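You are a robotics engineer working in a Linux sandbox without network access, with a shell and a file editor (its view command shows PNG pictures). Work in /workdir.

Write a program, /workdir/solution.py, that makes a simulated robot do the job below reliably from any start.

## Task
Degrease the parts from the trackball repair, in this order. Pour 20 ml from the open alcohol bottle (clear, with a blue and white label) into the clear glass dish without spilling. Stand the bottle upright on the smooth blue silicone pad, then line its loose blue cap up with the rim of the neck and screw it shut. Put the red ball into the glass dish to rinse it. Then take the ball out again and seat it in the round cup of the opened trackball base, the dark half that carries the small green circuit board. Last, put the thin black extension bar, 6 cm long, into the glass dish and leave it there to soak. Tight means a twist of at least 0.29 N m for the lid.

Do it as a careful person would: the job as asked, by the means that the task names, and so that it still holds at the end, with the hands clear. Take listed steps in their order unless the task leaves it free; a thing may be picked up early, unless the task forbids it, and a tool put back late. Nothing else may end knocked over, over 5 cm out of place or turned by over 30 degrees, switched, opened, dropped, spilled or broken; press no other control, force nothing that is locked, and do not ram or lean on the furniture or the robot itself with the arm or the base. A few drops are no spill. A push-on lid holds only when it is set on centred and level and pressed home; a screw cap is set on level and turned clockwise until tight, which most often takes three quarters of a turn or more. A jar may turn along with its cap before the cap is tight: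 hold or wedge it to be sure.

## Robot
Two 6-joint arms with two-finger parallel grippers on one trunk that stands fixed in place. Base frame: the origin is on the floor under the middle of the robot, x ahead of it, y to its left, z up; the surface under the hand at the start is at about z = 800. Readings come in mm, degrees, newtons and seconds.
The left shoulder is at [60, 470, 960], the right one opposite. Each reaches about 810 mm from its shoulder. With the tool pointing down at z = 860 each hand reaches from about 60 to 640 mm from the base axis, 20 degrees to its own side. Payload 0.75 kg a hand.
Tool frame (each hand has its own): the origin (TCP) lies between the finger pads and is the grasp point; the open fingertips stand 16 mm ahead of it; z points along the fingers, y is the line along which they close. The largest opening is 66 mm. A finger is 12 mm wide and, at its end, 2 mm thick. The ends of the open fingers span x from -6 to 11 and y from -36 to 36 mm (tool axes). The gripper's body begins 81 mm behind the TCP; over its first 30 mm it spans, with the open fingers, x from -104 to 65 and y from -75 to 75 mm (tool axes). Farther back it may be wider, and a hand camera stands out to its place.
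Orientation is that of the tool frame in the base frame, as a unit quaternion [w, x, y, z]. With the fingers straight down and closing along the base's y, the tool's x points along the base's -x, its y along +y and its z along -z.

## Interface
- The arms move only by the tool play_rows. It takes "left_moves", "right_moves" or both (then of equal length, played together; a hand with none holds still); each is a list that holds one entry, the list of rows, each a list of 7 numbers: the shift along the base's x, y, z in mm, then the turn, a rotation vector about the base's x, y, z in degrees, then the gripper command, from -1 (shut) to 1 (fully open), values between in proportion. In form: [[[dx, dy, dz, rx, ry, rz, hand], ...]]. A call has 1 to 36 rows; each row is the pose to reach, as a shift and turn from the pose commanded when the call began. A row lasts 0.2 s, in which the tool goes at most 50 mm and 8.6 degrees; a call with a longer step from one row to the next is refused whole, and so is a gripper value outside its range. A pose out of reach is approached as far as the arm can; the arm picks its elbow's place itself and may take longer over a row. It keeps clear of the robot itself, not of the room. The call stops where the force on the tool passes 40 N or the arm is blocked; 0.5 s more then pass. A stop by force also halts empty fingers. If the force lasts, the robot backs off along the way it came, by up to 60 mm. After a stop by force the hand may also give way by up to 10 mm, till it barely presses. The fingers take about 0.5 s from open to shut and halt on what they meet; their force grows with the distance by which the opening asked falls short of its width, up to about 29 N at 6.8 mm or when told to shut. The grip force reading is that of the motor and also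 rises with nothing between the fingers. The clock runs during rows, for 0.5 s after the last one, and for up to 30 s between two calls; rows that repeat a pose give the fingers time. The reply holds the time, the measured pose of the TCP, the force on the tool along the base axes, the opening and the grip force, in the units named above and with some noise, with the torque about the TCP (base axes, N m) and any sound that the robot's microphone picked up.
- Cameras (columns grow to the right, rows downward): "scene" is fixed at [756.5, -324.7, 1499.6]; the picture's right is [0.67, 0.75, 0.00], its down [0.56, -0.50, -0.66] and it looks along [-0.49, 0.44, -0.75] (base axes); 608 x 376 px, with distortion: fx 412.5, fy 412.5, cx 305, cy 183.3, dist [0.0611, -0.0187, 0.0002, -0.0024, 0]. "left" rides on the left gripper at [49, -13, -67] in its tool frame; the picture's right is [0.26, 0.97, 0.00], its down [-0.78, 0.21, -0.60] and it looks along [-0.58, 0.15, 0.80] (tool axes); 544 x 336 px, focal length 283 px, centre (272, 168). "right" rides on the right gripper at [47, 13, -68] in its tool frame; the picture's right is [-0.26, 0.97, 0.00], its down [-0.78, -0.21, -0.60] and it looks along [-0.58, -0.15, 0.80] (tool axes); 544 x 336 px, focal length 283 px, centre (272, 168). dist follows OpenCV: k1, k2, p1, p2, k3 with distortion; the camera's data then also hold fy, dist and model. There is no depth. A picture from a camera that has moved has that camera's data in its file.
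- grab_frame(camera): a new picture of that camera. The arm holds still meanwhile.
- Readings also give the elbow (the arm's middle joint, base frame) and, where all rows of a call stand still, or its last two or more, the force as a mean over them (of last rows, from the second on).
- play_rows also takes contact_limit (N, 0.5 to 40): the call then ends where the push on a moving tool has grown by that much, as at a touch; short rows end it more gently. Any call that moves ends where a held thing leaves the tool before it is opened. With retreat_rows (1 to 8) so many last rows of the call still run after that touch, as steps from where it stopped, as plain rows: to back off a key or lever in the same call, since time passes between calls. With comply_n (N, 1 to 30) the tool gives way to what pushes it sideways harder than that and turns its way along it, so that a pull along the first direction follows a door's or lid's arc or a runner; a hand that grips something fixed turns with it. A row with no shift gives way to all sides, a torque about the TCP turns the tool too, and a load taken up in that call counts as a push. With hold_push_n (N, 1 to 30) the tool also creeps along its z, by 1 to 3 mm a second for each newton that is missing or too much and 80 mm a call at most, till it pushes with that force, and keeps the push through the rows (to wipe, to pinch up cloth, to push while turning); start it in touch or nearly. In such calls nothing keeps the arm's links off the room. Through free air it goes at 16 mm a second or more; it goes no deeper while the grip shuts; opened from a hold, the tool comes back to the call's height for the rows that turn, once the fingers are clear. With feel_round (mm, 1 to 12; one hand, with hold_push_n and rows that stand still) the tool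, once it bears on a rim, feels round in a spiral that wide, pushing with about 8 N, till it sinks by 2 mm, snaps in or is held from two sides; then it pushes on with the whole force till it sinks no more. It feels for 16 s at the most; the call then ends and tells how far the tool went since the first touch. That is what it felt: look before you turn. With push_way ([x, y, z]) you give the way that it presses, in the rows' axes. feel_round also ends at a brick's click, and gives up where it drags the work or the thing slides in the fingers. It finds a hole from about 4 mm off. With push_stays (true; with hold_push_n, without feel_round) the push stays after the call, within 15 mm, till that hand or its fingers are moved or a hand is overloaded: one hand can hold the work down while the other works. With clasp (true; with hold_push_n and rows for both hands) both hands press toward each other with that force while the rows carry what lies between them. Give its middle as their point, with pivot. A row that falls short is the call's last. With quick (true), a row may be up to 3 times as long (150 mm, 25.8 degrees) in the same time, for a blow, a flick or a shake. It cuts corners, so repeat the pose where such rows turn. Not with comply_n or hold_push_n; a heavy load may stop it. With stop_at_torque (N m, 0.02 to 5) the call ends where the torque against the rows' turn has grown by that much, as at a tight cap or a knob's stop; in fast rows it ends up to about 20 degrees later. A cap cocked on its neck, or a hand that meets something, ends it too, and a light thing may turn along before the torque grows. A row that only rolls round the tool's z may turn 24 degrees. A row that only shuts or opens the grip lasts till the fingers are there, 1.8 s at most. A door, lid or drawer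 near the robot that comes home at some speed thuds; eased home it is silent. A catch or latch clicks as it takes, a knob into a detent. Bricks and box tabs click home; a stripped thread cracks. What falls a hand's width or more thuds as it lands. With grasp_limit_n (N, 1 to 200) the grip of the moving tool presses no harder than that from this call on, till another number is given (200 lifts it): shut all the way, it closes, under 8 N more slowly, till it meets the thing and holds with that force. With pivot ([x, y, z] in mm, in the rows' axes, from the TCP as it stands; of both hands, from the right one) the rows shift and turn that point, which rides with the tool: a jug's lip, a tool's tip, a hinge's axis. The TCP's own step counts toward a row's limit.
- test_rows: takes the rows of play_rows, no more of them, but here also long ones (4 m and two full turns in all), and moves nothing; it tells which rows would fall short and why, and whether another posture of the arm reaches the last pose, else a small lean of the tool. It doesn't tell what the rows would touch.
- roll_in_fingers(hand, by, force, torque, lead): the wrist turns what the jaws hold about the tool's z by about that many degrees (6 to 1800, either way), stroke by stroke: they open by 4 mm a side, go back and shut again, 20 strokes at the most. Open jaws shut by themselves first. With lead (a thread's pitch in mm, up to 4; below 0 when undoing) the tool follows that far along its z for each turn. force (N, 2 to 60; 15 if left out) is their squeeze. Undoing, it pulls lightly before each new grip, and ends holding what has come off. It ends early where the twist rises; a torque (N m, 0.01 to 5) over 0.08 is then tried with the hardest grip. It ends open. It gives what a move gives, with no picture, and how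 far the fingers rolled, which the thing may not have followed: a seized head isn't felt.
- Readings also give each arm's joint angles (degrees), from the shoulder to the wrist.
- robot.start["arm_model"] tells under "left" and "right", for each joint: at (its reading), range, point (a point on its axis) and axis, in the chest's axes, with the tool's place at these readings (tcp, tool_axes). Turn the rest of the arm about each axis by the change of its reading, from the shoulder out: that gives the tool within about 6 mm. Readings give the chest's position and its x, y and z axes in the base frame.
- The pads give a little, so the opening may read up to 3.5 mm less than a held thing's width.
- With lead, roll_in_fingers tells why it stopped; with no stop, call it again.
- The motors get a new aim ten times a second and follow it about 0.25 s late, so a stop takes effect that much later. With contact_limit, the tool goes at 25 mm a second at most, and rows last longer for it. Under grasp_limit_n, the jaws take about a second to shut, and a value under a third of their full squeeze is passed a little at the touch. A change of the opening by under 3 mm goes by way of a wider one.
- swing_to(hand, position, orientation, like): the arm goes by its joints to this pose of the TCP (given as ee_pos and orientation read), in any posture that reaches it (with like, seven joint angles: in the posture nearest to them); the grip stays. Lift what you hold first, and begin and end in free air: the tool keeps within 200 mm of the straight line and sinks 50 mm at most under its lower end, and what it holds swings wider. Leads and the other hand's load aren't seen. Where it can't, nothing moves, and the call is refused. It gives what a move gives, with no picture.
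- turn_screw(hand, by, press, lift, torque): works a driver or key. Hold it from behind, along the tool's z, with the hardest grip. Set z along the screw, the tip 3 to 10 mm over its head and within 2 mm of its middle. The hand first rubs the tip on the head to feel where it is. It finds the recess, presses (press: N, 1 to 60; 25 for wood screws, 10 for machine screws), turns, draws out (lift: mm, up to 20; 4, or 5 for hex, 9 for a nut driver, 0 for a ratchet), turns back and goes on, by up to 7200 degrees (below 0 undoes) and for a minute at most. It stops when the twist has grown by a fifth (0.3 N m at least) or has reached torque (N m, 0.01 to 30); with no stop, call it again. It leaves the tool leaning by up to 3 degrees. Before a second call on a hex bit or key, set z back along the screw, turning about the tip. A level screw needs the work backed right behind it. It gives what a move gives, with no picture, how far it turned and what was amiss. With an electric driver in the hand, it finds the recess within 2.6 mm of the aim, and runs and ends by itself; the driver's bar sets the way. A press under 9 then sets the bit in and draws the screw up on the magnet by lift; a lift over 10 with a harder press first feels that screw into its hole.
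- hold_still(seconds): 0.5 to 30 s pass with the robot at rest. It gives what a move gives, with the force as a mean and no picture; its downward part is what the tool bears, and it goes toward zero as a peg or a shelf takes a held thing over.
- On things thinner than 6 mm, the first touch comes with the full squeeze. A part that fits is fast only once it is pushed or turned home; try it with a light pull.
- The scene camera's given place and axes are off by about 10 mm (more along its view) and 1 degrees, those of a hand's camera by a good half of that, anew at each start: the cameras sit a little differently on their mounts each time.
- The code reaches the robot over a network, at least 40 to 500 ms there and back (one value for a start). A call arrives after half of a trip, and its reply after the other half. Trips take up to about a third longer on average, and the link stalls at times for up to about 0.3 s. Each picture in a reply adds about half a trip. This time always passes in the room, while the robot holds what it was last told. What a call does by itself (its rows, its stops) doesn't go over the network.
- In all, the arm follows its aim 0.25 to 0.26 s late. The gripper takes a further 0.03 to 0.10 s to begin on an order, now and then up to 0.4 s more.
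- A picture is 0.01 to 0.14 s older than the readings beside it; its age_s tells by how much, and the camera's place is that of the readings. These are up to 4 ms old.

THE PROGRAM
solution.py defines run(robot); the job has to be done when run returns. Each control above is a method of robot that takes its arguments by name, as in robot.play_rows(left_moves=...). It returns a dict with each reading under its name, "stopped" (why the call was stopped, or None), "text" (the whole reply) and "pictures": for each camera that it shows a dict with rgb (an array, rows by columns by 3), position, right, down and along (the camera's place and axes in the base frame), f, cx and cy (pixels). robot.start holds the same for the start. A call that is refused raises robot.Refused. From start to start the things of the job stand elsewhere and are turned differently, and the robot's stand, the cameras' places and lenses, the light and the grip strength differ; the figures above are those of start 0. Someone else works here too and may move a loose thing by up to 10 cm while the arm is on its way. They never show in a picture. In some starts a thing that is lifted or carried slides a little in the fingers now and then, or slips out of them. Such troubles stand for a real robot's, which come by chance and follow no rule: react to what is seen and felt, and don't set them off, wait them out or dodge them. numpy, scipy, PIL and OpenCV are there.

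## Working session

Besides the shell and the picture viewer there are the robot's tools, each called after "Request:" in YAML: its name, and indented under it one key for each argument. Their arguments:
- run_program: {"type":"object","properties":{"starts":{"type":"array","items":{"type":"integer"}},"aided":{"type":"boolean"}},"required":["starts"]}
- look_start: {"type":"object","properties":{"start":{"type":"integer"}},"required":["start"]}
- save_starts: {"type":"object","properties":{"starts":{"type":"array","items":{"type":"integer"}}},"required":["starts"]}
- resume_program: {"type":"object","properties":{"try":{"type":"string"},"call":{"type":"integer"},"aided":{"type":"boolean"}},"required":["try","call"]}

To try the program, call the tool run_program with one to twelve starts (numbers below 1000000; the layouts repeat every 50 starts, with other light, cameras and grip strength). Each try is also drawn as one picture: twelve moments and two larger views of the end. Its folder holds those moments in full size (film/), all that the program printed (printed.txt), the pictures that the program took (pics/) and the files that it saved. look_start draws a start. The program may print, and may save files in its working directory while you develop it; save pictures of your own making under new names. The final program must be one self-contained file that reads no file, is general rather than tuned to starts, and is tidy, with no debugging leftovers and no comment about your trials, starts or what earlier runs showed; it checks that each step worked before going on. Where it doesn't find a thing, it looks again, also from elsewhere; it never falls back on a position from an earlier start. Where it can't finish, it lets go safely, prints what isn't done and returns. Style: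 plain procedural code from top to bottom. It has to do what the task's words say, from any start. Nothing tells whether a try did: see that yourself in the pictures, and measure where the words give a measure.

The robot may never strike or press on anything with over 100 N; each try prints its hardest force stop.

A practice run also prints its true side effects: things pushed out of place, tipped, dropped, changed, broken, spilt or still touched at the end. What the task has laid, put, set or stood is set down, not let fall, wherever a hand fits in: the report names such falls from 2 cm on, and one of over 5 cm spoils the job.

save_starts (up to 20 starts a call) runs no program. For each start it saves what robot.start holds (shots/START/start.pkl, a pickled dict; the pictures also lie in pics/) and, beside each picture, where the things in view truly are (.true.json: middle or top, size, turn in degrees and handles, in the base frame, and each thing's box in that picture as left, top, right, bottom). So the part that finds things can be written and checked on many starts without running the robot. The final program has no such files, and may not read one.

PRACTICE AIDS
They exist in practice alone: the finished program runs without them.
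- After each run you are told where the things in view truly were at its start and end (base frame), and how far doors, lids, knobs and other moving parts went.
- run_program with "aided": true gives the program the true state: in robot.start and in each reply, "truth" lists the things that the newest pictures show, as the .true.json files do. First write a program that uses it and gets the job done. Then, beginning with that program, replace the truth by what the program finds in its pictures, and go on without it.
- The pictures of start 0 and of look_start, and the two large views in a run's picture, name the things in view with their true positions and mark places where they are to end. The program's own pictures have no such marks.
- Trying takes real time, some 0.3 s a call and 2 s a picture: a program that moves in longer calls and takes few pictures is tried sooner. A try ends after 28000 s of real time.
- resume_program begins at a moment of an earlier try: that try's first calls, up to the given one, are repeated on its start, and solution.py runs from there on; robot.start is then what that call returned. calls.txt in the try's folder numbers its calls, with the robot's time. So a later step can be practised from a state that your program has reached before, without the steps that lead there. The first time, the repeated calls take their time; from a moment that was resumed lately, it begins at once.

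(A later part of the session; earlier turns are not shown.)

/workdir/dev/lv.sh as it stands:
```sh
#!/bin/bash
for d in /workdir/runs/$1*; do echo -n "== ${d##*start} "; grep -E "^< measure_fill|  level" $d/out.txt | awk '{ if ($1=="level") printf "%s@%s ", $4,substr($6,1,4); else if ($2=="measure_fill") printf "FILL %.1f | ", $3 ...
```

Request:
run_program:
  starts: [301,305,16,29,106,139,18,38]
  aided: true

```text
start 301: the program ran to its end; ended at 820 s after 425 calls; force stops 0; side effects: none; picture: runs/040_start301/film.png
truly, at the start (base frame, mm): alcohol bottle middle [378.0, -20.0, 854.0], turned -111.0 degrees; glass dish middle [396.0, -123.0, 811.0], turned -119.0 degrees; blue silicone pad top [420.0, 100.0, 803.0], turned -90.0 degrees; red trackball ball middle [500.0, -240.0, 824.0], turned -90.0 degrees; trackball's ball cup top [591.0, -5.0, 807.0], turned -90.0 degrees; black extension bar middle [558.0, -100.0, 807.0], turned -90.0 degrees; blue silicone pad middle [420.0, 100.0, 801.0], turned -90.0 degrees; lid middle [460.0, -30.0, 808.0], turned -90.0 degrees; small white dish middle [500.0, -240.0, 810.0], turned -90.0 degrees; battery test button middle [512.0, -300.0, 819.0], slid to -0.0 (shut 0.0, open 2.0); battery tester middle [550.0, -300.0, 816.0], turned -90.0 degrees; grey and purple screwdriver middle [645.0, -134.0, 814.0], turned 97.0 degrees; trackball base middle [614.0, -21.0, 814.0], turned -90.0 degrees
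truly, at the end (base frame, mm): alcohol bottle middle [423.0, 101.0, 857.0], turned -111.0 degrees; glass dish middle [396.0, -122.0, 811.0], turned -119.0 degrees; blue silicone pad top [421.0, 100.0, 803.0], turned -90.0 degrees; red trackball ball middle [592.0, -5.0, 824.0], turned -72.0 degrees; trackball's ball cup top [592.0, -5.0, 807.0], turned -90.0 degrees; black extension bar middle [398.0, -122.0, 808.0], turned -75.0 degrees; lid middle [423.0, 101.0, 907.0], turned -16.0 degrees; battery test button middle [512.0, -300.0, 819.0], slid to -0.0 (shut 0.0, open 2.0); small white dish middle [500.0, -240.0, 810.0], turned -90.0 degrees; battery tester middle [550.0, -300.0, 816.0], turned -90.0 degrees; cooling fan rotor middle [560.0, -440.0, 810.0], turned to -0.0 degrees (shut 0.0, open 360.0); small cooling fan middle [560.0, -440.0, 809.0], turned -90.0 degrees; blue silicone pad middle [421.0, 100.0, 801.0], turned -90.0 degrees
truly, parts that move: battery test button slides from 0 (shut) to 2 (open) mm: -0 at the start, -0 to -0 on the way, -0 at the end; crocodile clip jaw turns from 0 (shut) to 24 (open) degrees: -0 at the start, -0 to -0 on the way, -0 at the end; scroll wheel turns from 0 (shut) to 360 (open) degrees: 0 at the start, 0 to 0 on the way, 0 at the end; battery tester contact slides from 0 (shut) to 3 (open) mm: -0 at the start, -0 to -0 on the way, -0 at the end; cooling fan rotor turns from 0 (shut) to 360 (open) degrees: -0 at the start, -0 to -0 on the way, -0 at the end; button board screw turns from 0 (shut) to 360 (open) degrees: 360 at the start, 360 to 360 on the way, 360 at the end; near board screw turns from 0 (shut) to 360 (open) degrees: 360 at the start, 360 to 360 on the way, 360 at the end; red tactile button slides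 from 0 (shut) to 0 (open) mm: -0 at the start, -0 to -0 on the way, -0 at the end
Setback: something slipped in the right fingers.
Poured 19.5 ml.
The job is done.

start 305: the program ran to its end; ended at 739 s after 422 calls; force stops 0; side effects: none; picture: runs/040_start305/film.png
truly, at the start (base frame, mm): alcohol bottle middle [309.0, -29.0, 854.0], turned 148.0 degrees; glass dish middle [319.0, -145.0, 811.0], turned 44.0 degrees; blue silicone pad top [420.0, 150.0, 803.0], turned -90.0 degrees; red trackball ball middle [500.0, -190.0, 824.0], turned -90.0 degrees; trackball's ball cup top [591.0, 45.0, 807.0], turned -90.0 degrees; black extension bar middle [558.0, -50.0, 807.0], turned -90.0 degrees; battery test button middle [512.0, -250.0, 819.0], slid to -0.0 (shut 0.0, open 2.0); small white dish middle [500.0, -190.0, 810.0], turned -90.0 degrees; battery tester middle [550.0, -250.0, 816.0], turned -90.0 degrees; blue silicone pad middle [420.0, 150.0, 801.0], turned -90.0 degrees; cooling fan rotor middle [560.0, -390.0, 810.0], turned to -0.0 degrees (shut 0.0, open 360.0); lid middle [460.0, 20.0, 808.0], turned -90.0 degrees; small cooling fan middle [560.0, -390.0, 809.0], turned -90.0 degrees; cooling fan lead middle [694.0, -331.0, 860.0]; steel screw dish middle [665.0, -285.0, 809.0], turned -90.0 degrees; grey and purple screwdriver middle [645.0, -84.0, 814.0], turned 97.0 degrees
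truly, at the end (base frame, mm): alcohol bottle middle [411.0, 139.0, 857.0], turned 132.0 degrees; glass dish middle [320.0, -144.0, 811.0], turned 45.0 degrees; blue silicone pad top [420.0, 150.0, 803.0], turned -90.0 degrees; red trackball ball middle [591.0, 44.0, 824.0], turned -41.0 degrees; trackball's ball cup top [591.0, 44.0, 807.0], turned -90.0 degrees; black extension bar middle [319.0, -143.0, 808.0], turned -69.0 degrees; lid middle [411.0, 139.0, 907.0], turned -3.0 degrees; battery test button middle [512.0, -250.0, 819.0], slid to -0.0 (shut 0.0, open 2.0); blue silicone pad middle [420.0, 150.0, 801.0], turned -90.0 degrees; cooling fan rotor middle [560.0, -390.0, 810.0], turned to -0.0 degrees (shut 0.0, open 360.0); small white dish middle [500.0, -190.0, 810.0], turned -90.0 degrees; small cooling fan middle [560.0, -390.0, 809.0], turned -90.0 degrees; battery tester middle [550.0, -250.0, 816.0], turned -90.0 degrees; battery charger middle [570.0, -530.0, 819.0], turned -90.0 degrees
truly, parts that move: battery test button slides from 0 (shut) to 2 (open) mm: -0 at the start, -0 to -0 on the way, -0 at the end; cooling fan rotor turns from 0 (shut) to 360 (open) degrees: -0 at the start, -0 to -0 on the way, -0 at the end; charge button slides from 0 (shut) to 2 (open) mm: -0 at the start, -0 to -0 on the way, -0 at the end; scroll wheel turns from 0 (shut) to 360 (open) degrees: 0 at the start, 0 to 0 on the way, 0 at the end; crocodile clip jaw turns from 0 (shut) to 24 (open) degrees: -0 at the start, -0 to -0 on the way, -0 at the end; battery tester contact slides from 0 (shut) to 3 (open) mm: -0 at the start, -0 to -0 on the way, -0 at the end; button board screw turns from 0 (shut) to 360 (open) degrees: 360 at the start, 360 to 360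 on the way, 360 at the end; red tactile button slides from 0 (shut) to 0 (open) mm: -0 at the start, -0 to -0 on the way, -0 at the end
Poured 19.7 ml.
The job is done.

start 16: the program ran to its end; ended at 845 s after 428 calls; force stops 0; side effects: none; picture: runs/040_start16/film.png
truly, at the start (base frame, mm): alcohol bottle middle [384.0, 23.0, 854.0], turned -126.0 degrees; glass dish middle [381.0, -149.0, 811.0], turned -125.0 degrees; blue silicone pad top [420.0, 150.0, 803.0], turned -90.0 degrees; red trackball ball middle [500.0, -190.0, 824.0], turned -90.0 degrees; trackball's ball cup top [591.0, 45.0, 807.0], turned -90.0 degrees; black extension bar middle [558.0, -50.0, 807.0], turned -90.0 degrees; blue silicone pad middle [420.0, 150.0, 801.0], turned -90.0 degrees; lid middle [460.0, 20.0, 808.0], turned -90.0 degrees; small white dish middle [500.0, -190.0, 810.0], turned -90.0 degrees; battery test button middle [512.0, -250.0, 819.0], slid to -0.0 (shut 0.0, open 2.0); battery tester middle [550.0, -250.0, 816.0], turned -90.0 degrees; trackball base middle [614.0, 29.0, 814.0], turned -90.0 degrees
truly, at the end (base frame, mm): alcohol bottle middle [413.0, 138.0, 857.0], turned -122.0 degrees; glass dish middle [383.0, -148.0, 811.0], turned -125.0 degrees; blue silicone pad top [420.0, 150.0, 803.0], turned -90.0 degrees; red trackball ball middle [593.0, 49.0, 824.0], turned -48.0 degrees; trackball's ball cup top [593.0, 49.0, 807.0], turned -92.0 degrees; black extension bar middle [381.0, -150.0, 808.0], turned -74.0 degrees; lid middle [413.0, 138.0, 907.0], turned 25.0 degrees; battery test button middle [512.0, -250.0, 819.0], slid to -0.0 (shut 0.0, open 2.0); blue silicone pad middle [420.0, 150.0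, 801.0], turned -90.0 degrees; cooling fan rotor middle [560.0, -390.0, 810.0], turned to -0.0 degrees (shut 0.0, open 360.0); small cooling fan middle [560.0, -390.0, 809.0], turned -90.0 degrees; small white dish middle [500.0, -190.0, 810.0], turned -90.0 degrees; charge button middle [540.0, -550.0, 825.0], slid to -0.0 (shut 0.0, open 2.0); battery tester middle [550.0, -250.0, 816.0], turned -90.0 degrees; battery charger middle [570.0, -530.0, 819.0], turned -90.0 degrees
truly, parts that move: battery test button slides from 0 (shut) to 2 (open) mm: -0 at the start, -0 to -0 on the way, -0 at the end; cooling fan rotor turns from 0 (shut) to 360 (open) degrees: -0 at the start, -0 to -0 on the way, -0 at the end; charge button slides from 0 (shut) to 2 (open) mm: -0 at the start, -0 to -0 on the way, -0 at the end; scroll wheel turns from 0 (shut) to 360 (open) degrees: 0 at the start, 0 to 0 on the way, 0 at the end; crocodile clip jaw turns from 0 (shut) to 24 (open) degrees: -0 at the start, -0 to -0 on the way, -0 at the end; battery tester contact slides from 0 (shut) to 3 (open) mm: -0 at the start, -0 to -0 on the way, -0 at the end; button board screw turns from 0 (shut) to 360 (open) degrees: 360 at the start, 360 to 360 on the way, 360 at the end; left silver button slides from 0 (shut) to 0 (open) mm: -0 at the start, -0 to -0 on the way, -0 at the end
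Poured 19.9 ml.
The job is done.

start 29: the program ran to its end; ended at 828 s after 407 calls; force stops 0; side effects: none; picture: runs/040_start29/film.png
truly, at the start (base frame, mm): alcohol bottle middle [279.0, 3.0, 854.0], turned 153.0 degrees; glass dish middle [392.0, -69.0, 811.0], turned -87.0 degrees; blue silicone pad top [420.0, 150.0, 803.0], turned -90.0 degrees; red trackball ball middle [500.0, -190.0, 824.0], turned -90.0 degrees; trackball's ball cup top [591.0, 45.0, 807.0], turned -90.0 degrees; black extension bar middle [558.0, -50.0, 807.0], turned -90.0 degrees; blue silicone pad middle [420.0, 150.0, 801.0], turned -90.0 degrees; lid middle [460.0, 20.0, 808.0], turned -90.0 degrees; small white dish middle [500.0, -190.0, 810.0], turned -90.0 degrees; battery test button middle [512.0, -250.0, 819.0], slid to -0.0 (shut 0.0, open 2.0); battery tester middle [550.0, -250.0, 816.0], turned -90.0 degrees; trackball base middle [614.0, 29.0, 814.0], turned -90.0 degrees; grey and purple screwdriver middle [645.0, -84.0, 814.0], turned 97.0 degrees; green grid mat middle [651.0, 99.0, 801.0], turned -90.0 degrees; crocodile clip jaw middle [685.0, 147.0, 816.0], turned to -0.0 degrees (shut 0.0, open 24.0); cooling fan rotor middle [560.0, -390.0, 810.0], turned to -0.0 degrees (shut 0.0, open 360.0)
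truly, at the end (base frame, mm): alcohol bottle middle [415.0, 140.0, 857.0], turned 146.0 degrees; glass dish middle [392.0, -69.0, 811.0], turned -87.0 degrees; blue silicone pad top [420.0, 150.0, 803.0], turned -90.0 degrees; red trackball ball middle [594.0, 47.0, 824.0], turned -48.0 degrees; trackball's ball cup top [594.0, 47.0, 807.0], turned -92.0 degrees; black extension bar middle [395.0, -69.0, 808.0], turned -69.0 degrees; lid middle [415.0, 140.0, 907.0], turned 27.0 degrees; battery test button middle [512.0, -250.0, 819.0], slid to -0.0 (shut 0.0, open 2.0); blue silicone pad middle [420.0, 150.0, 801.0], turned -90.0 degrees; cooling fan rotor middle [560.0, -390.0, 810.0], turned to -0.0 degrees (shut 0.0, open 360.0); small cooling fan middle [560.0, -390.0, 809.0], turned -90.0 degrees; small white dish middle [500.0, -190.0, 810.0], turned -90.0 degrees; battery tester middle [550.0, -250.0, 816.0], turned -90.0 degrees; charge button middle [540.0, -550.0, 825.0], slid to -0.0 (shut 0.0, open 2.0); battery charger middle [570.0, -530.0, 819.0], turned -90.0 degrees
truly, parts that move: battery test button slides from 0 (shut) to 2 (open) mm: -0 at the start, -0 to -0 on the way, -0 at the end; crocodile clip jaw turns from 0 (shut) to 24 (open) degrees: -0 at the start, -0 to -0 on the way, -0 at the end; cooling fan rotor turns from 0 (shut) to 360 (open) degrees: -0 at the start, -0 to -0 on the way, -0 at the end; charge button slides from 0 (shut) to 2 (open) mm: -0 at the start, -0 to -0 on the way, -0 at the end; scroll wheel turns from 0 (shut) to 360 (open) degrees: 0 at the start, 0 to 0 on the way, 0 at the end; battery tester contact slides from 0 (shut) to 3 (open) mm: -0 at the start, -0 to -0 on the way, -0 at the end; button board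 screw turns from 0 (shut) to 360 (open) degrees: 360 at the start, 360 to 360 on the way, 360 at the end; red tactile button slides from 0 (shut) to 0 (open) mm: -0 at the start, -0 to -0 on the way, -0 at the end
Poured 19.7 ml.
The job is done.

start 106: the program ran to its end; ended at 768 s after 440 calls; force stops 0; side effects: none; picture: runs/040_start106/film.png
truly, at the start (base frame, mm): alcohol bottle middle [357.0, -22.0, 854.0], turned -71.0 degrees; glass dish middle [374.0, -172.0, 811.0], turned -58.0 degrees; blue silicone pad top [420.0, 150.0, 803.0], turned -90.0 degrees; red trackball ball middle [500.0, -190.0, 824.0], turned -90.0 degrees; trackball's ball cup top [591.0, 45.0, 807.0], turned -90.0 degrees; black extension bar middle [558.0, -50.0, 807.0], turned -90.0 degrees; blue silicone pad middle [420.0, 150.0, 801.0], turned -90.0 degrees; small white dish middle [500.0, -190.0, 810.0], turned -90.0 degrees; battery test button middle [512.0, -250.0, 819.0], slid to -0.0 (shut 0.0, open 2.0); battery tester contact middle [548.0, -250.0, 828.0], slid to -0.0 (shut 0.0, open 3.0); lid middle [460.0, 20.0, 808.0], turned -90.0 degrees; battery tester middle [550.0, -250.0, 816.0], turned -90.0 degrees; cooling fan rotor middle [560.0, -390.0, 810.0], turned to -0.0 degrees (shut 0.0, open 360.0); small cooling fan middle [560.0, -390.0, 809.0], turned -90.0 degrees; grey and purple screwdriver middle [645.0, -84.0, 814.0], turned 97.0 degrees; trackball base middle [614.0, 29.0, 814.0], turned -90.0 degrees
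truly, at the end (base frame, mm): alcohol bottle middle [412.0, 140.0, 857.0], turned -75.0 degrees; glass dish middle [374.0, -172.0, 811.0], turned -58.0 degrees; blue silicone pad top [420.0, 150.0, 803.0], turned -90.0 degrees; red trackball ball middle [592.0, 47.0, 824.0], turned -55.0 degrees; trackball's ball cup top [592.0, 47.0, 807.0], turned -91.0 degrees; black extension bar middle [376.0, -173.0, 808.0], turned -77.0 degrees; lid middle [412.0, 140.0, 907.0], turned 27.0 degrees; battery test button middle [512.0, -250.0, 819.0], slid to -0.0 (shut 0.0, open 2.0); blue silicone pad middle [420.0, 150.0, 801.0], turned -90.0 degrees; battery tester contact middle [548.0, -250.0, 828.0], slid to -0.0 (shut 0.0, open 3.0); cooling fan rotor middle [560.0, -390.0, 810.0], turned to -0.0 degrees (shut 0.0, open 360.0); small white dish middle [500.0, -190.0, 810.0], turned -90.0 degrees; small cooling fan middle [560.0, -390.0, 809.0], turned -90.0 degrees; battery tester middle [550.0, -250.0, 816.0], turned -90.0 degrees; battery charger middle [570.0, -530.0, 819.0], turned -90.0 degrees
truly, parts that move: battery test button slides from 0 (shut) to 2 (open) mm: -0 at the start, -0 to -0 on the way, -0 at the end; battery tester contact slides from 0 (shut) to 3 (open) mm: -0 at the start, -0 to -0 on the way, -0 at the end; cooling fan rotor turns from 0 (shut) to 360 (open) degrees: -0 at the start, -0 to -0 on the way, -0 at the end; charge button slides from 0 (shut) to 2 (open) mm: -0 at the start, -0 to -0 on the way, -0 at the end; crocodile clip jaw turns from 0 (shut) to 24 (open) degrees: -0 at the start, -0 to -0 on the way, -0 at the end; scroll wheel turns from 0 (shut) to 360 (open) degrees: 0 at the start, 0 to 0 on the way, 0 at the end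; button board screw turns from 0 (shut) to 360 (open) degrees: 360 at the start, 360 to 360 on the way, 360 at the end; left silver button slides from 0 (shut) to 0 (open) mm: -0 at the start, -0 to -0 on the way, -0 at the end
Poured 19.8 ml.
The job is done.

start 139: the program ran to its end; ended at 763 s after 427 calls; force stops 0; side effects: none; picture: runs/040_start139/film.png
truly, at the start (base frame, mm): alcohol bottle middle [298.0, -3.0, 854.0], turned 117.0 degrees; glass dish middle [413.0, -33.0, 811.0], turned 157.0 degrees; blue silicone pad top [420.0, 200.0, 803.0], turned -90.0 degrees; red trackball ball middle [500.0, -140.0, 824.0], turned -90.0 degrees; trackball's ball cup top [591.0, 95.0, 807.0], turned -90.0 degrees; black extension bar middle [558.0, 0.0, 807.0], turned -90.0 degrees; small white dish middle [500.0, -140.0, 810.0], turned -90.0 degrees; lid middle [460.0, 70.0, 808.0], turned -90.0 degrees; blue silicone pad middle [420.0, 200.0, 801.0], turned -90.0 degrees; battery test button middle [512.0, -200.0, 819.0], slid to -0.0 (shut 0.0, open 2.0); battery tester middle [550.0, -200.0, 816.0], turned -90.0 degrees; grey and purple screwdriver middle [645.0, -34.0, 814.0], turned 97.0 degrees; trackball base middle [614.0, 79.0, 814.0], turned -90.0 degrees
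truly, at the end (base frame, mm): alcohol bottle middle [406.0, 175.0, 857.0], turned 112.0 degrees; glass dish middle [413.0, -33.0, 811.0], turned 157.0 degrees; blue silicone pad top [420.0, 200.0, 803.0], turned -90.0 degrees; red trackball ball middle [591.0, 100.0, 824.0], turned -19.0 degrees; trackball's ball cup top [591.0, 100.0, 807.0], turned -92.0 degrees; black extension bar middle [416.0, -28.0, 808.0], turned -175.0 degrees; lid middle [406.0, 175.0, 907.0], turned 15.0 degrees; blue silicone pad middle [420.0, 200.0, 801.0], turned -90.0 degrees; charge button middle [540.0, -500.0, 825.0], slid to -0.0 (shut 0.0, open 2.0); battery test button middle [512.0, -200.0, 819.0], slid to -0.0 (shut 0.0, open 2.0); cooling fan rotor middle [560.0, -340.0, 810.0], turned to -0.0 degrees (shut 0.0, open 360.0); small cooling fan middle [560.0, -340.0, 809.0], turned -90.0 degrees; battery charger middle [570.0, -480.0, 819.0], turned -90.0 degrees; rechargeable battery middle [516.0, -600.0, 811.0], turned -90.0 degrees; small white dish middle [500.0, -140.0, 810.0], turned -90.0 degrees; battery tester middle [550.0, -200.0, 816.0], turned -90.0 degrees
truly, parts that move: battery test button slides from 0 (shut) to 2 (open) mm: -0 at the start, -0 to -0 on the way, -0 at the end; charge button slides from 0 (shut) to 2 (open) mm: -0 at the start, -0 to -0 on the way, -0 at the end; cooling fan rotor turns from 0 (shut) to 360 (open) degrees: -0 at the start, -0 to -0 on the way, -0 at the end; scroll wheel turns from 0 (shut) to 360 (open) degrees: 0 at the start, 0 to 0 on the way, 0 at the end; battery tester contact slides from 0 (shut) to 3 (open) mm: -0 at the start, -0 to -0 on the way, -0 at the end; crocodile clip jaw turns from 0 (shut) to 24 (open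) degrees: -0 at the start, -0 to -0 on the way, -0 at the end; button board screw turns from 0 (shut) to 360 (open) degrees: 360 at the start, 360 to 360 on the way, 360 at the end; red tactile button slides from 0 (shut) to 0 (open) mm: -0 at the start, -0 to -0 on the way, -0 at the end
Poured 19.7 ml.
The job is done.

start 18: the program ran to its end; ended at 934 s after 451 calls; force stops 0; side effects: none; picture: runs/040_start18/film.png
truly, at the start (base frame, mm): alcohol bottle middle [262.0, 95.0, 854.0], turned -104.0 degrees; glass dish middle [310.0, -46.0, 811.0], turned -155.0 degrees; blue silicone pad top [420.0, 200.0, 803.0], turned -90.0 degrees; red trackball ball middle [500.0, -140.0, 824.0], turned -90.0 degrees; trackball's ball cup top [591.0, 95.0, 807.0], turned -90.0 degrees; black extension bar middle [558.0, 0.0, 807.0], turned -90.0 degrees; blue silicone pad middle [420.0, 200.0, 801.0], turned -90.0 degrees; lid middle [460.0, 70.0, 808.0], turned -90.0 degrees; small white dish middle [500.0, -140.0, 810.0], turned -90.0 degrees; battery test button middle [512.0, -200.0, 819.0], slid to -0.0 (shut 0.0, open 2.0); battery tester middle [550.0, -200.0, 816.0], turned -90.0 degrees; trackball base middle [614.0, 79.0, 814.0], turned -90.0 degrees
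truly, at the end (base frame, mm): alcohol bottle middle [409.0, 174.0, 857.0], turned -122.0 degrees; glass dish middle [310.0, -46.0, 811.0], turned -155.0 degrees; blue silicone pad top [421.0, 200.0, 803.0], turned -90.0 degrees; red trackball ball middle [591.0, 95.0, 824.0], turned -37.0 degrees; trackball's ball cup top [591.0, 95.0, 807.0], turned -90.0 degrees; black extension bar middle [308.0, -48.0, 808.0], turned -60.0 degrees; lid middle [409.0, 174.0, 907.0], turned 28.0 degrees; blue silicone pad middle [421.0, 200.0, 801.0], turned -90.0 degrees; battery test button middle [512.0, -200.0, 819.0], slid to -0.0 (shut 0.0, open 2.0); cooling fan rotor middle [560.0, -340.0, 810.0], turned to -0.0 degrees (shut 0.0, open 360.0); small cooling fan middle [560.0, -340.0, 809.0], turned -90.0 degrees; battery charger middle [570.0, -480.0, 819.0], turned -90.0 degrees; small white dish middle [500.0, -140.0, 810.0], turned -90.0 degrees; rechargeable battery middle [516.0, -600.0, 811.0], turned -90.0 degrees; battery tester middle [550.0, -200.0, 816.0], turned -90.0 degrees; rechargeable battery middle [538.0, -600.0, 811.0], turned -90.0 degrees
truly, parts that move: battery test button slides from 0 (shut) to 2 (open) mm: -0 at the start, -0 to -0 on the way, -0 at the end; cooling fan rotor turns from 0 (shut) to 360 (open) degrees: -0 at the start, -0 to -0 on the way, -0 at the end; scroll wheel turns from 0 (shut) to 360 (open) degrees: 0 at the start, 0 to 0 on the way, 0 at the end; battery tester contact slides from 0 (shut) to 3 (open) mm: -0 at the start, -0 to -0 on the way, -0 at the end; crocodile clip jaw turns from 0 (shut) to 24 (open) degrees: -0 at the start, -0 to -0 on the way, -0 at the end; voltage knob turns from 0 (shut) to 270 (open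) degrees: 0 at the start, 0 to 0 on the way, 0 at the end; button board screw turns from 0 (shut) to 360 (open) degrees: 360 at the start, 360 to 360 on the way, 360 at the end; red tactile button slides from 0 (shut) to 0 (open) mm: -0 at the start, -0 to -0 on the way, -0 at the end
Poured 19.7 ml.
The job is done.

start 38: the program ran to its end; ended at 759 s after 407 calls; force stops 0; side effects: none; picture: runs/040_start38/film.png
truly, at the start (base frame, mm): alcohol bottle middle [245.0, 67.0, 854.0], turned 147.0 degrees; glass dish middle [297.0, -116.0, 811.0], turned 116.0 degrees; blue silicone pad top [420.0, 150.0, 803.0], turned -90.0 degrees; red trackball ball middle [500.0, -190.0, 824.0], turned -90.0 degrees; trackball's ball cup top [591.0, 45.0, 807.0], turned -90.0 degrees; black extension bar middle [558.0, -50.0, 807.0], turned -90.0 degrees; blue silicone pad middle [420.0, 150.0, 801.0], turned -90.0 degrees; lid middle [460.0, 20.0, 808.0], turned -90.0 degrees; small white dish middle [500.0, -190.0, 810.0], turned -90.0 degrees; battery test button middle [512.0, -250.0, 819.0], slid to -0.0 (shut 0.0, open 2.0); battery tester middle [550.0, -250.0, 816.0], turned -90.0 degrees; trackball base middle [614.0, 29.0, 814.0], turned -90.0 degrees; green grid mat middle [651.0, 99.0, 801.0], turned -90.0 degrees; small nut socket middle [685.0, 130.0, 815.0], turned -90.0 degrees; crocodile clip jaw middle [685.0, 147.0, 816.0], turned to -0.0 degrees (shut 0.0, open 24.0); cooling fan rotor middle [560.0, -390.0, 810.0], turned to -0.0 degrees (shut 0.0, open 360.0)
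truly, at the end (base frame, mm): alcohol bottle middle [418.0, 143.0, 857.0], turned 129.0 degrees; glass dish middle [297.0, -116.0, 811.0], turned 116.0 degrees; blue silicone pad top [420.0, 150.0, 803.0], turned -90.0 degrees; red trackball ball middle [591.0, 45.0, 824.0], turned -34.0 degrees; trackball's ball cup top [591.0, 45.0, 807.0], turned -90.0 degrees; black extension bar middle [293.0, -118.0, 808.0], turned -62.0 degrees; lid middle [418.0, 143.0, 907.0], turned 12.0 degrees; battery test button middle [512.0, -250.0, 819.0], slid to -0.0 (shut 0.0, open 2.0); blue silicone pad middle [420.0, 150.0, 801.0], turned -90.0 degrees; cooling fan rotor middle [560.0, -390.0, 810.0], turned to -0.0 degrees (shut 0.0, open 360.0); small cooling fan middle [560.0, -390.0, 809.0], turned -90.0 degrees; small white dish middle [500.0, -190.0, 810.0], turned -90.0 degrees; battery tester middle [550.0, -250.0, 816.0], turned -90.0 degrees; battery charger middle [570.0, -530.0, 819.0], turned -90.0 degrees
truly, parts that move: battery test button slides from 0 (shut) to 2 (open) mm: -0 at the start, -0 to -0 on the way, -0 at the end; crocodile clip jaw turns from 0 (shut) to 24 (open) degrees: -0 at the start, -0 to -0 on the way, -0 at the end; cooling fan rotor turns from 0 (shut) to 360 (open) degrees: -0 at the start, -0 to -0 on the way, -0 at the end; charge button slides from 0 (shut) to 2 (open) mm: -0 at the start, -0 to -0 on the way, -0 at the end; scroll wheel turns from 0 (shut) to 360 (open) degrees: 0 at the start, 0 to 0 on the way, 0 at the end; battery tester contact slides from 0 (shut) to 3 (open) mm: -0 at the start, -0 to -0 on the way, -0 at the end; button board screw turns from 0 (shut) to 360 (open) degrees: 360 at the start, 360 to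 360 on the way, 360 at the end; red tactile button slides from 0 (shut) to 0 (open) mm: -0 at the start, -0 to -0 on the way, -0 at the end
Poured 19.5 ml.
The job is done.
```

```bash
cd /workdir/dev && python3 s.py 040; ./lv.sh 040; grep -n -B12 -A25 "TROUBLE" ../runs/040_start301/out.txt | cut -c1-200 | head -70
```

```text
== 040_start16 Poured 19.9 ml. The job is done.  78.50 kin 78.13
   moved: 373 carry trackball base [2 3 0]
== 040_start18 Poured 19.7 ml. The job is done.  78.25 kin 77.74
== 040_start29 Poured 19.7 ml. The job is done.  78.36 kin 78.19
   moved: 353 carry trackball base [3 1 0]
== 040_start38 Poured 19.5 ml. The job is done.  78.24 kin 76.98
== 040_start106 Poured 19.8 ml. The job is done.  78.67 kin 79.08
== 040_start139 Poured 19.7 ml. The job is done.  78.19 kin 77.00
   moved: 366 carry trackball base [0 4 0]
== 040_start301 Poured 19.5 ml. The job is done.  77.97 kin 77.83
   TROUBLE 77 tip_out something slipped in the right fingers <= room 14.0 right choose tip_out
== 040_start305 Poured 19.7 ml. The job is done.  78.40 kin 78.95
== 106 FILL 78.3 | 0.0@63.8 0.0@80.5 9.5@78.0 9.8@78.0 12.9@78.9 12.9@78.9 15.3@79.7 15.3@79.7 17.4@80.3 18.0@80.3 18.7@80.6 19.0@80.6 19.8@80.9 19.8@80.8 FILL 58.3 | 
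== 139 FILL 78.8 | 0.0@65.0 0.0@80.0 9.0@78.2 9.2@78.2 15.3@78.7 15.3@78.8 18.2@79.7 19.0@79.7 19.0@79.7 18.5@79.9 18.5@79.9 19.8@80.3 19.5@80.3 FILL 60.0 | 
== 16 FILL 78.6 | 0.0@63.3 0.0@80.0 10.6@77.7 10.6@77.7 15.1@78.6 15.1@78.6 18.2@79.5 18.7@79.5 18.7@79.7 18.7@79.7 18.7@79.9 19.3@79.9 19.0@80.3 19.0@80.2 19.3@80.3 19.3@80.3 20.1@80.8 19.8@80.7 FILL 58.3 | 
== 18 FILL 78.6 | 0.0@64.6 0.0@80.4 10.0@78.5 10.0@78.3 14.8@79.2 14.8@79.1 19.0@79.8 19.3@79.8 18.5@79.9 18.5@79.9 18.2@80.3 18.5@80.3 19.3@80.5 19.0@80.6 19.0@80.4 19.0@80.4 19.0@80.9 19.0@80.9 19.3@81.0 19.3@81.0 19.5@81.4 19.3@81.4 19.5@81.4 19.8@81.4 FILL 58.3 | 
== 29 FILL 78.6 | 0.0@64.7 0.0@80.5 10.8@78.4 11.4@78.4 16.1@79.4 16.1@79.4 18.5@79.7 18.5@79.7 19.0@79.8 18.5@79.8 18.0@80.5 18.2@80.4 19.5@80.5 19.3@80.5 19.5@81.0 19.8@81.0 FILL 58.9 | 
== 301 FILL 78.3 | FILL 78.8 | 0.0@64.4 0.0@80.1 12.4@77.9 11.9@77.9 16.6@78.6 16.6@78.6 19.3@79.0 19.3@79.1 19.5@79.4 19.5@79.4 FILL 58.6 | 
== 305 FILL 78.8 | 0.0@63.9 0.0@80.0 10.0@77.9 10.0@77.9 14.8@78.7 15.1@78.6 18.2@79.5 18.5@79.5 18.2@79.9 18.7@79.9 18.0@80.0 18.2@80.0 18.5@80.4 18.2@80.3 19.5@80.4 19.8@80.4 FILL 58.9 | 
== 38 FILL 78.6 | 0.0@64.4 0.0@80.1 2.9@78.2 2.9@78.2 12.1@79.3 12.1@79.3 15.3@79.9 15.3@79.9 19.5@80.6 19.5@80.6 FILL 59.7 | 
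32-  fit 66 bottle r [392.5 -68.6 855.4] moved [-1.5 1.3 -0.1] tilt 0.0 sup 0.15 vis 0.81 err [14.5 -48.6 1.4] T 0
33-  fit 66 bottle r [410.0 9.6 855.6] moved [-0.0 -0.4 0.1] tilt 0.0 sup 0.14 vis 1.00 err [32.0 29.6 1.6] T 0
34-  fit 66 bottle r [373.5 2.8 855.4] moved [1.5 -1.2 -0.1] tilt 0.0 sup 0.02 vis 1.00 err [-4.5 22.8 1.4] T 0
35-  fit 66 bottle r [408.3 -31.3 855.9] moved [0.3 0.7 0.4] tilt 0.0 sup 0.03 vis 1.00 err [30.3 -11.3 1.9] T 0
36-> grasp right bottle lean 57 swing 30
37-  fit 69 bottle r [383.0 -19.1 853.0] moved [0.8 1.3 -2.1] tilt 0.0 sup 0.81 vis 0.72 err [5.0 0.9 -1.0] T 0
38-  fit 71 bottle r [383.3 -19.4 853.2] moved [0.2 -0.3 0.1] tilt 0.0 sup 0.59 vis 0.79 err [5.3 0.6 -0.8] T 0
39-  @ 73  right [383.4 -18.3 857.4] err [1.2 2.1 -1.7] [0.0 -0.0 -0.2] q [42 32 104 100 37 -125] lag [0.03 -0.21 -0.67 0.37 0.20 -0.39] F [-8.3 -8.9 5.8] M [0.16 0.12 0.28] gap 41.8
40-    bottle[378 -20 854]/0/-111.0
41-  fit 75 bottle r [382.7 -20.0 879.3] moved [-0.2 0.6 0.4] tilt 2.0 sup 0.66 vis 0.63 err [4.7 1.0 -0.7] T 1
42-> 75 189.7 tip_out
43-  room 14.0 right choose tip_out
44:  TROUBLE 77 tip_out something slipped in the right fingers
45:  TROUBLE 77 pour something slipped in the right fingers
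46-> 77 194.7 clear_hands
47-> 78 195.8 put_back right
48-  @ 78  right [358.3 -48.4 902.4] q [41 21 115 103 38 -128] lag [-0.15 -0.79 0.06 -0.40 0.14 0.09] F [6.5 5.2 0.6] M [0.26 0.11 0.17] gap 22.3
49-< release bottle[354 -46 856]/10/-112.0 -> bottle[357 -37 854]/0/-112.0
50-> 86 210.7 pour
51-> 86 210.7 measure_fill
52-  search 89 bottle 1 0.37[360 -39] 0.27[384 -73] 0.23[390 -5] 0.19[334 -65] 0.18[328 37] 0.18[354 71]
53-  fit 89 bottle r [360.7 -37.8 855.1] moved [0.8 1.0 -0.4] tilt 0.0 sup 0.63 vis 1.00 err [3.7 -0.8 1.1] T 0
54-  fit 89 bottle r [382.5 -73.4 855.4] moved [-1.4 -0.5 -0.1] tilt 0.0 sup 0.16 vis 1.00 err [25.5 -36.4 1.4] T 0
55-  fit 89 bottle r [388.6 -5.2 855.8] moved [-1.3 -0.4 0.3] tilt 0.0 sup 0.17 vis 1.00 err [31.6 31.8 1.8] T 0
56-  fit 89 bottle r [335.4 -65.2 855.2] moved [1.5 -0.3 -0.3] tilt 0.0 sup 0.10 vis 1.00 err [-21.6 -28.2 1.2] T 0
57-  fit 89 bottle r [329.1 37.0 855.4] moved [1.2 -0.2 -0.1] tilt 0.0 sup 0.07 vis 1.00 err [-27.9 74.0 1.4] T 0
58-  fit 89 bottle r [354.9 70.0 855.3] moved [1.0 -1.1 -0.2] tilt 0.0 sup 0.02 vis 1.00 err [-2.1 107.0 1.3] T 0
59-  fit 92 bottle r [362.5 -36.3 854.0] moved [1.8 1.6 -1.0] tilt 0.0 sup 0.41 vis 1.00 err [5.5 0.7 0.0] T 0
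60-< measure_fill 78.83167029726316
61-  search 96 pad 1 0.91[429 103] 0.41[427 77] 0.40[427 29] 0.37[427 131] 0.37[403 103] 0.36[455 103]
62-  fit 96 pad r [424.8 101.0 802.4] moved [-4.3 -1.9 -0.6] tilt 0.0 sup 0.98 vis 0.95 err [4.8 1.0 -0.6] T None
63-  search 99 dish 1 1.00[402 -122] 0.34[450 -94] 0.25[418 -18] 0.25[380 -18] 0.24[372 -196] 0.23[332 -198]
64-  fit 99 dish r [401.5 -122.2 810.7] moved [-0.0 -0.0 -0.3] tilt 0.0 sup 0.90 vis 1.00 err [5.5 0.8 -0.3] T 0
65-> 99 240.0 take_bottle
66-  search 102 bottle 1 0.36[361 -38] 0.24[389 -74] 0.21[393 -12] 0.18[329 -24] 0.16[329 44] 0.16[383 44]
67-  fit 102 bottle r [360.7 -37.7 854.8] moved [0.2 0.6 -0.7] tilt 0.0 sup 0.68 vis 1.00 err [3.7 -0.7 0.8] T 0
68-  fit 102 bottle r [386.9 -73.3 855.4] moved [-1.7 0.9 -0.1] tilt 0.0 sup 0.21 vis 0.74 err [29.9 -36.3 1.4] T 0
69-  fit 102 bottle r [392.5 -13.3 855.7] moved [-0.1 -1.1 0.2] tilt 0.0 sup 0.12 vis 1.00 err [35.5 23.7 1.7] T 0
70-  fit 102 bottle r [327.0 -24.8 855.4] moved [-1.6 -0.5 -0.1] tilt 0.0 sup 0.09 vis 1.00 err [-30.0 12.2 1.4] T 0
```

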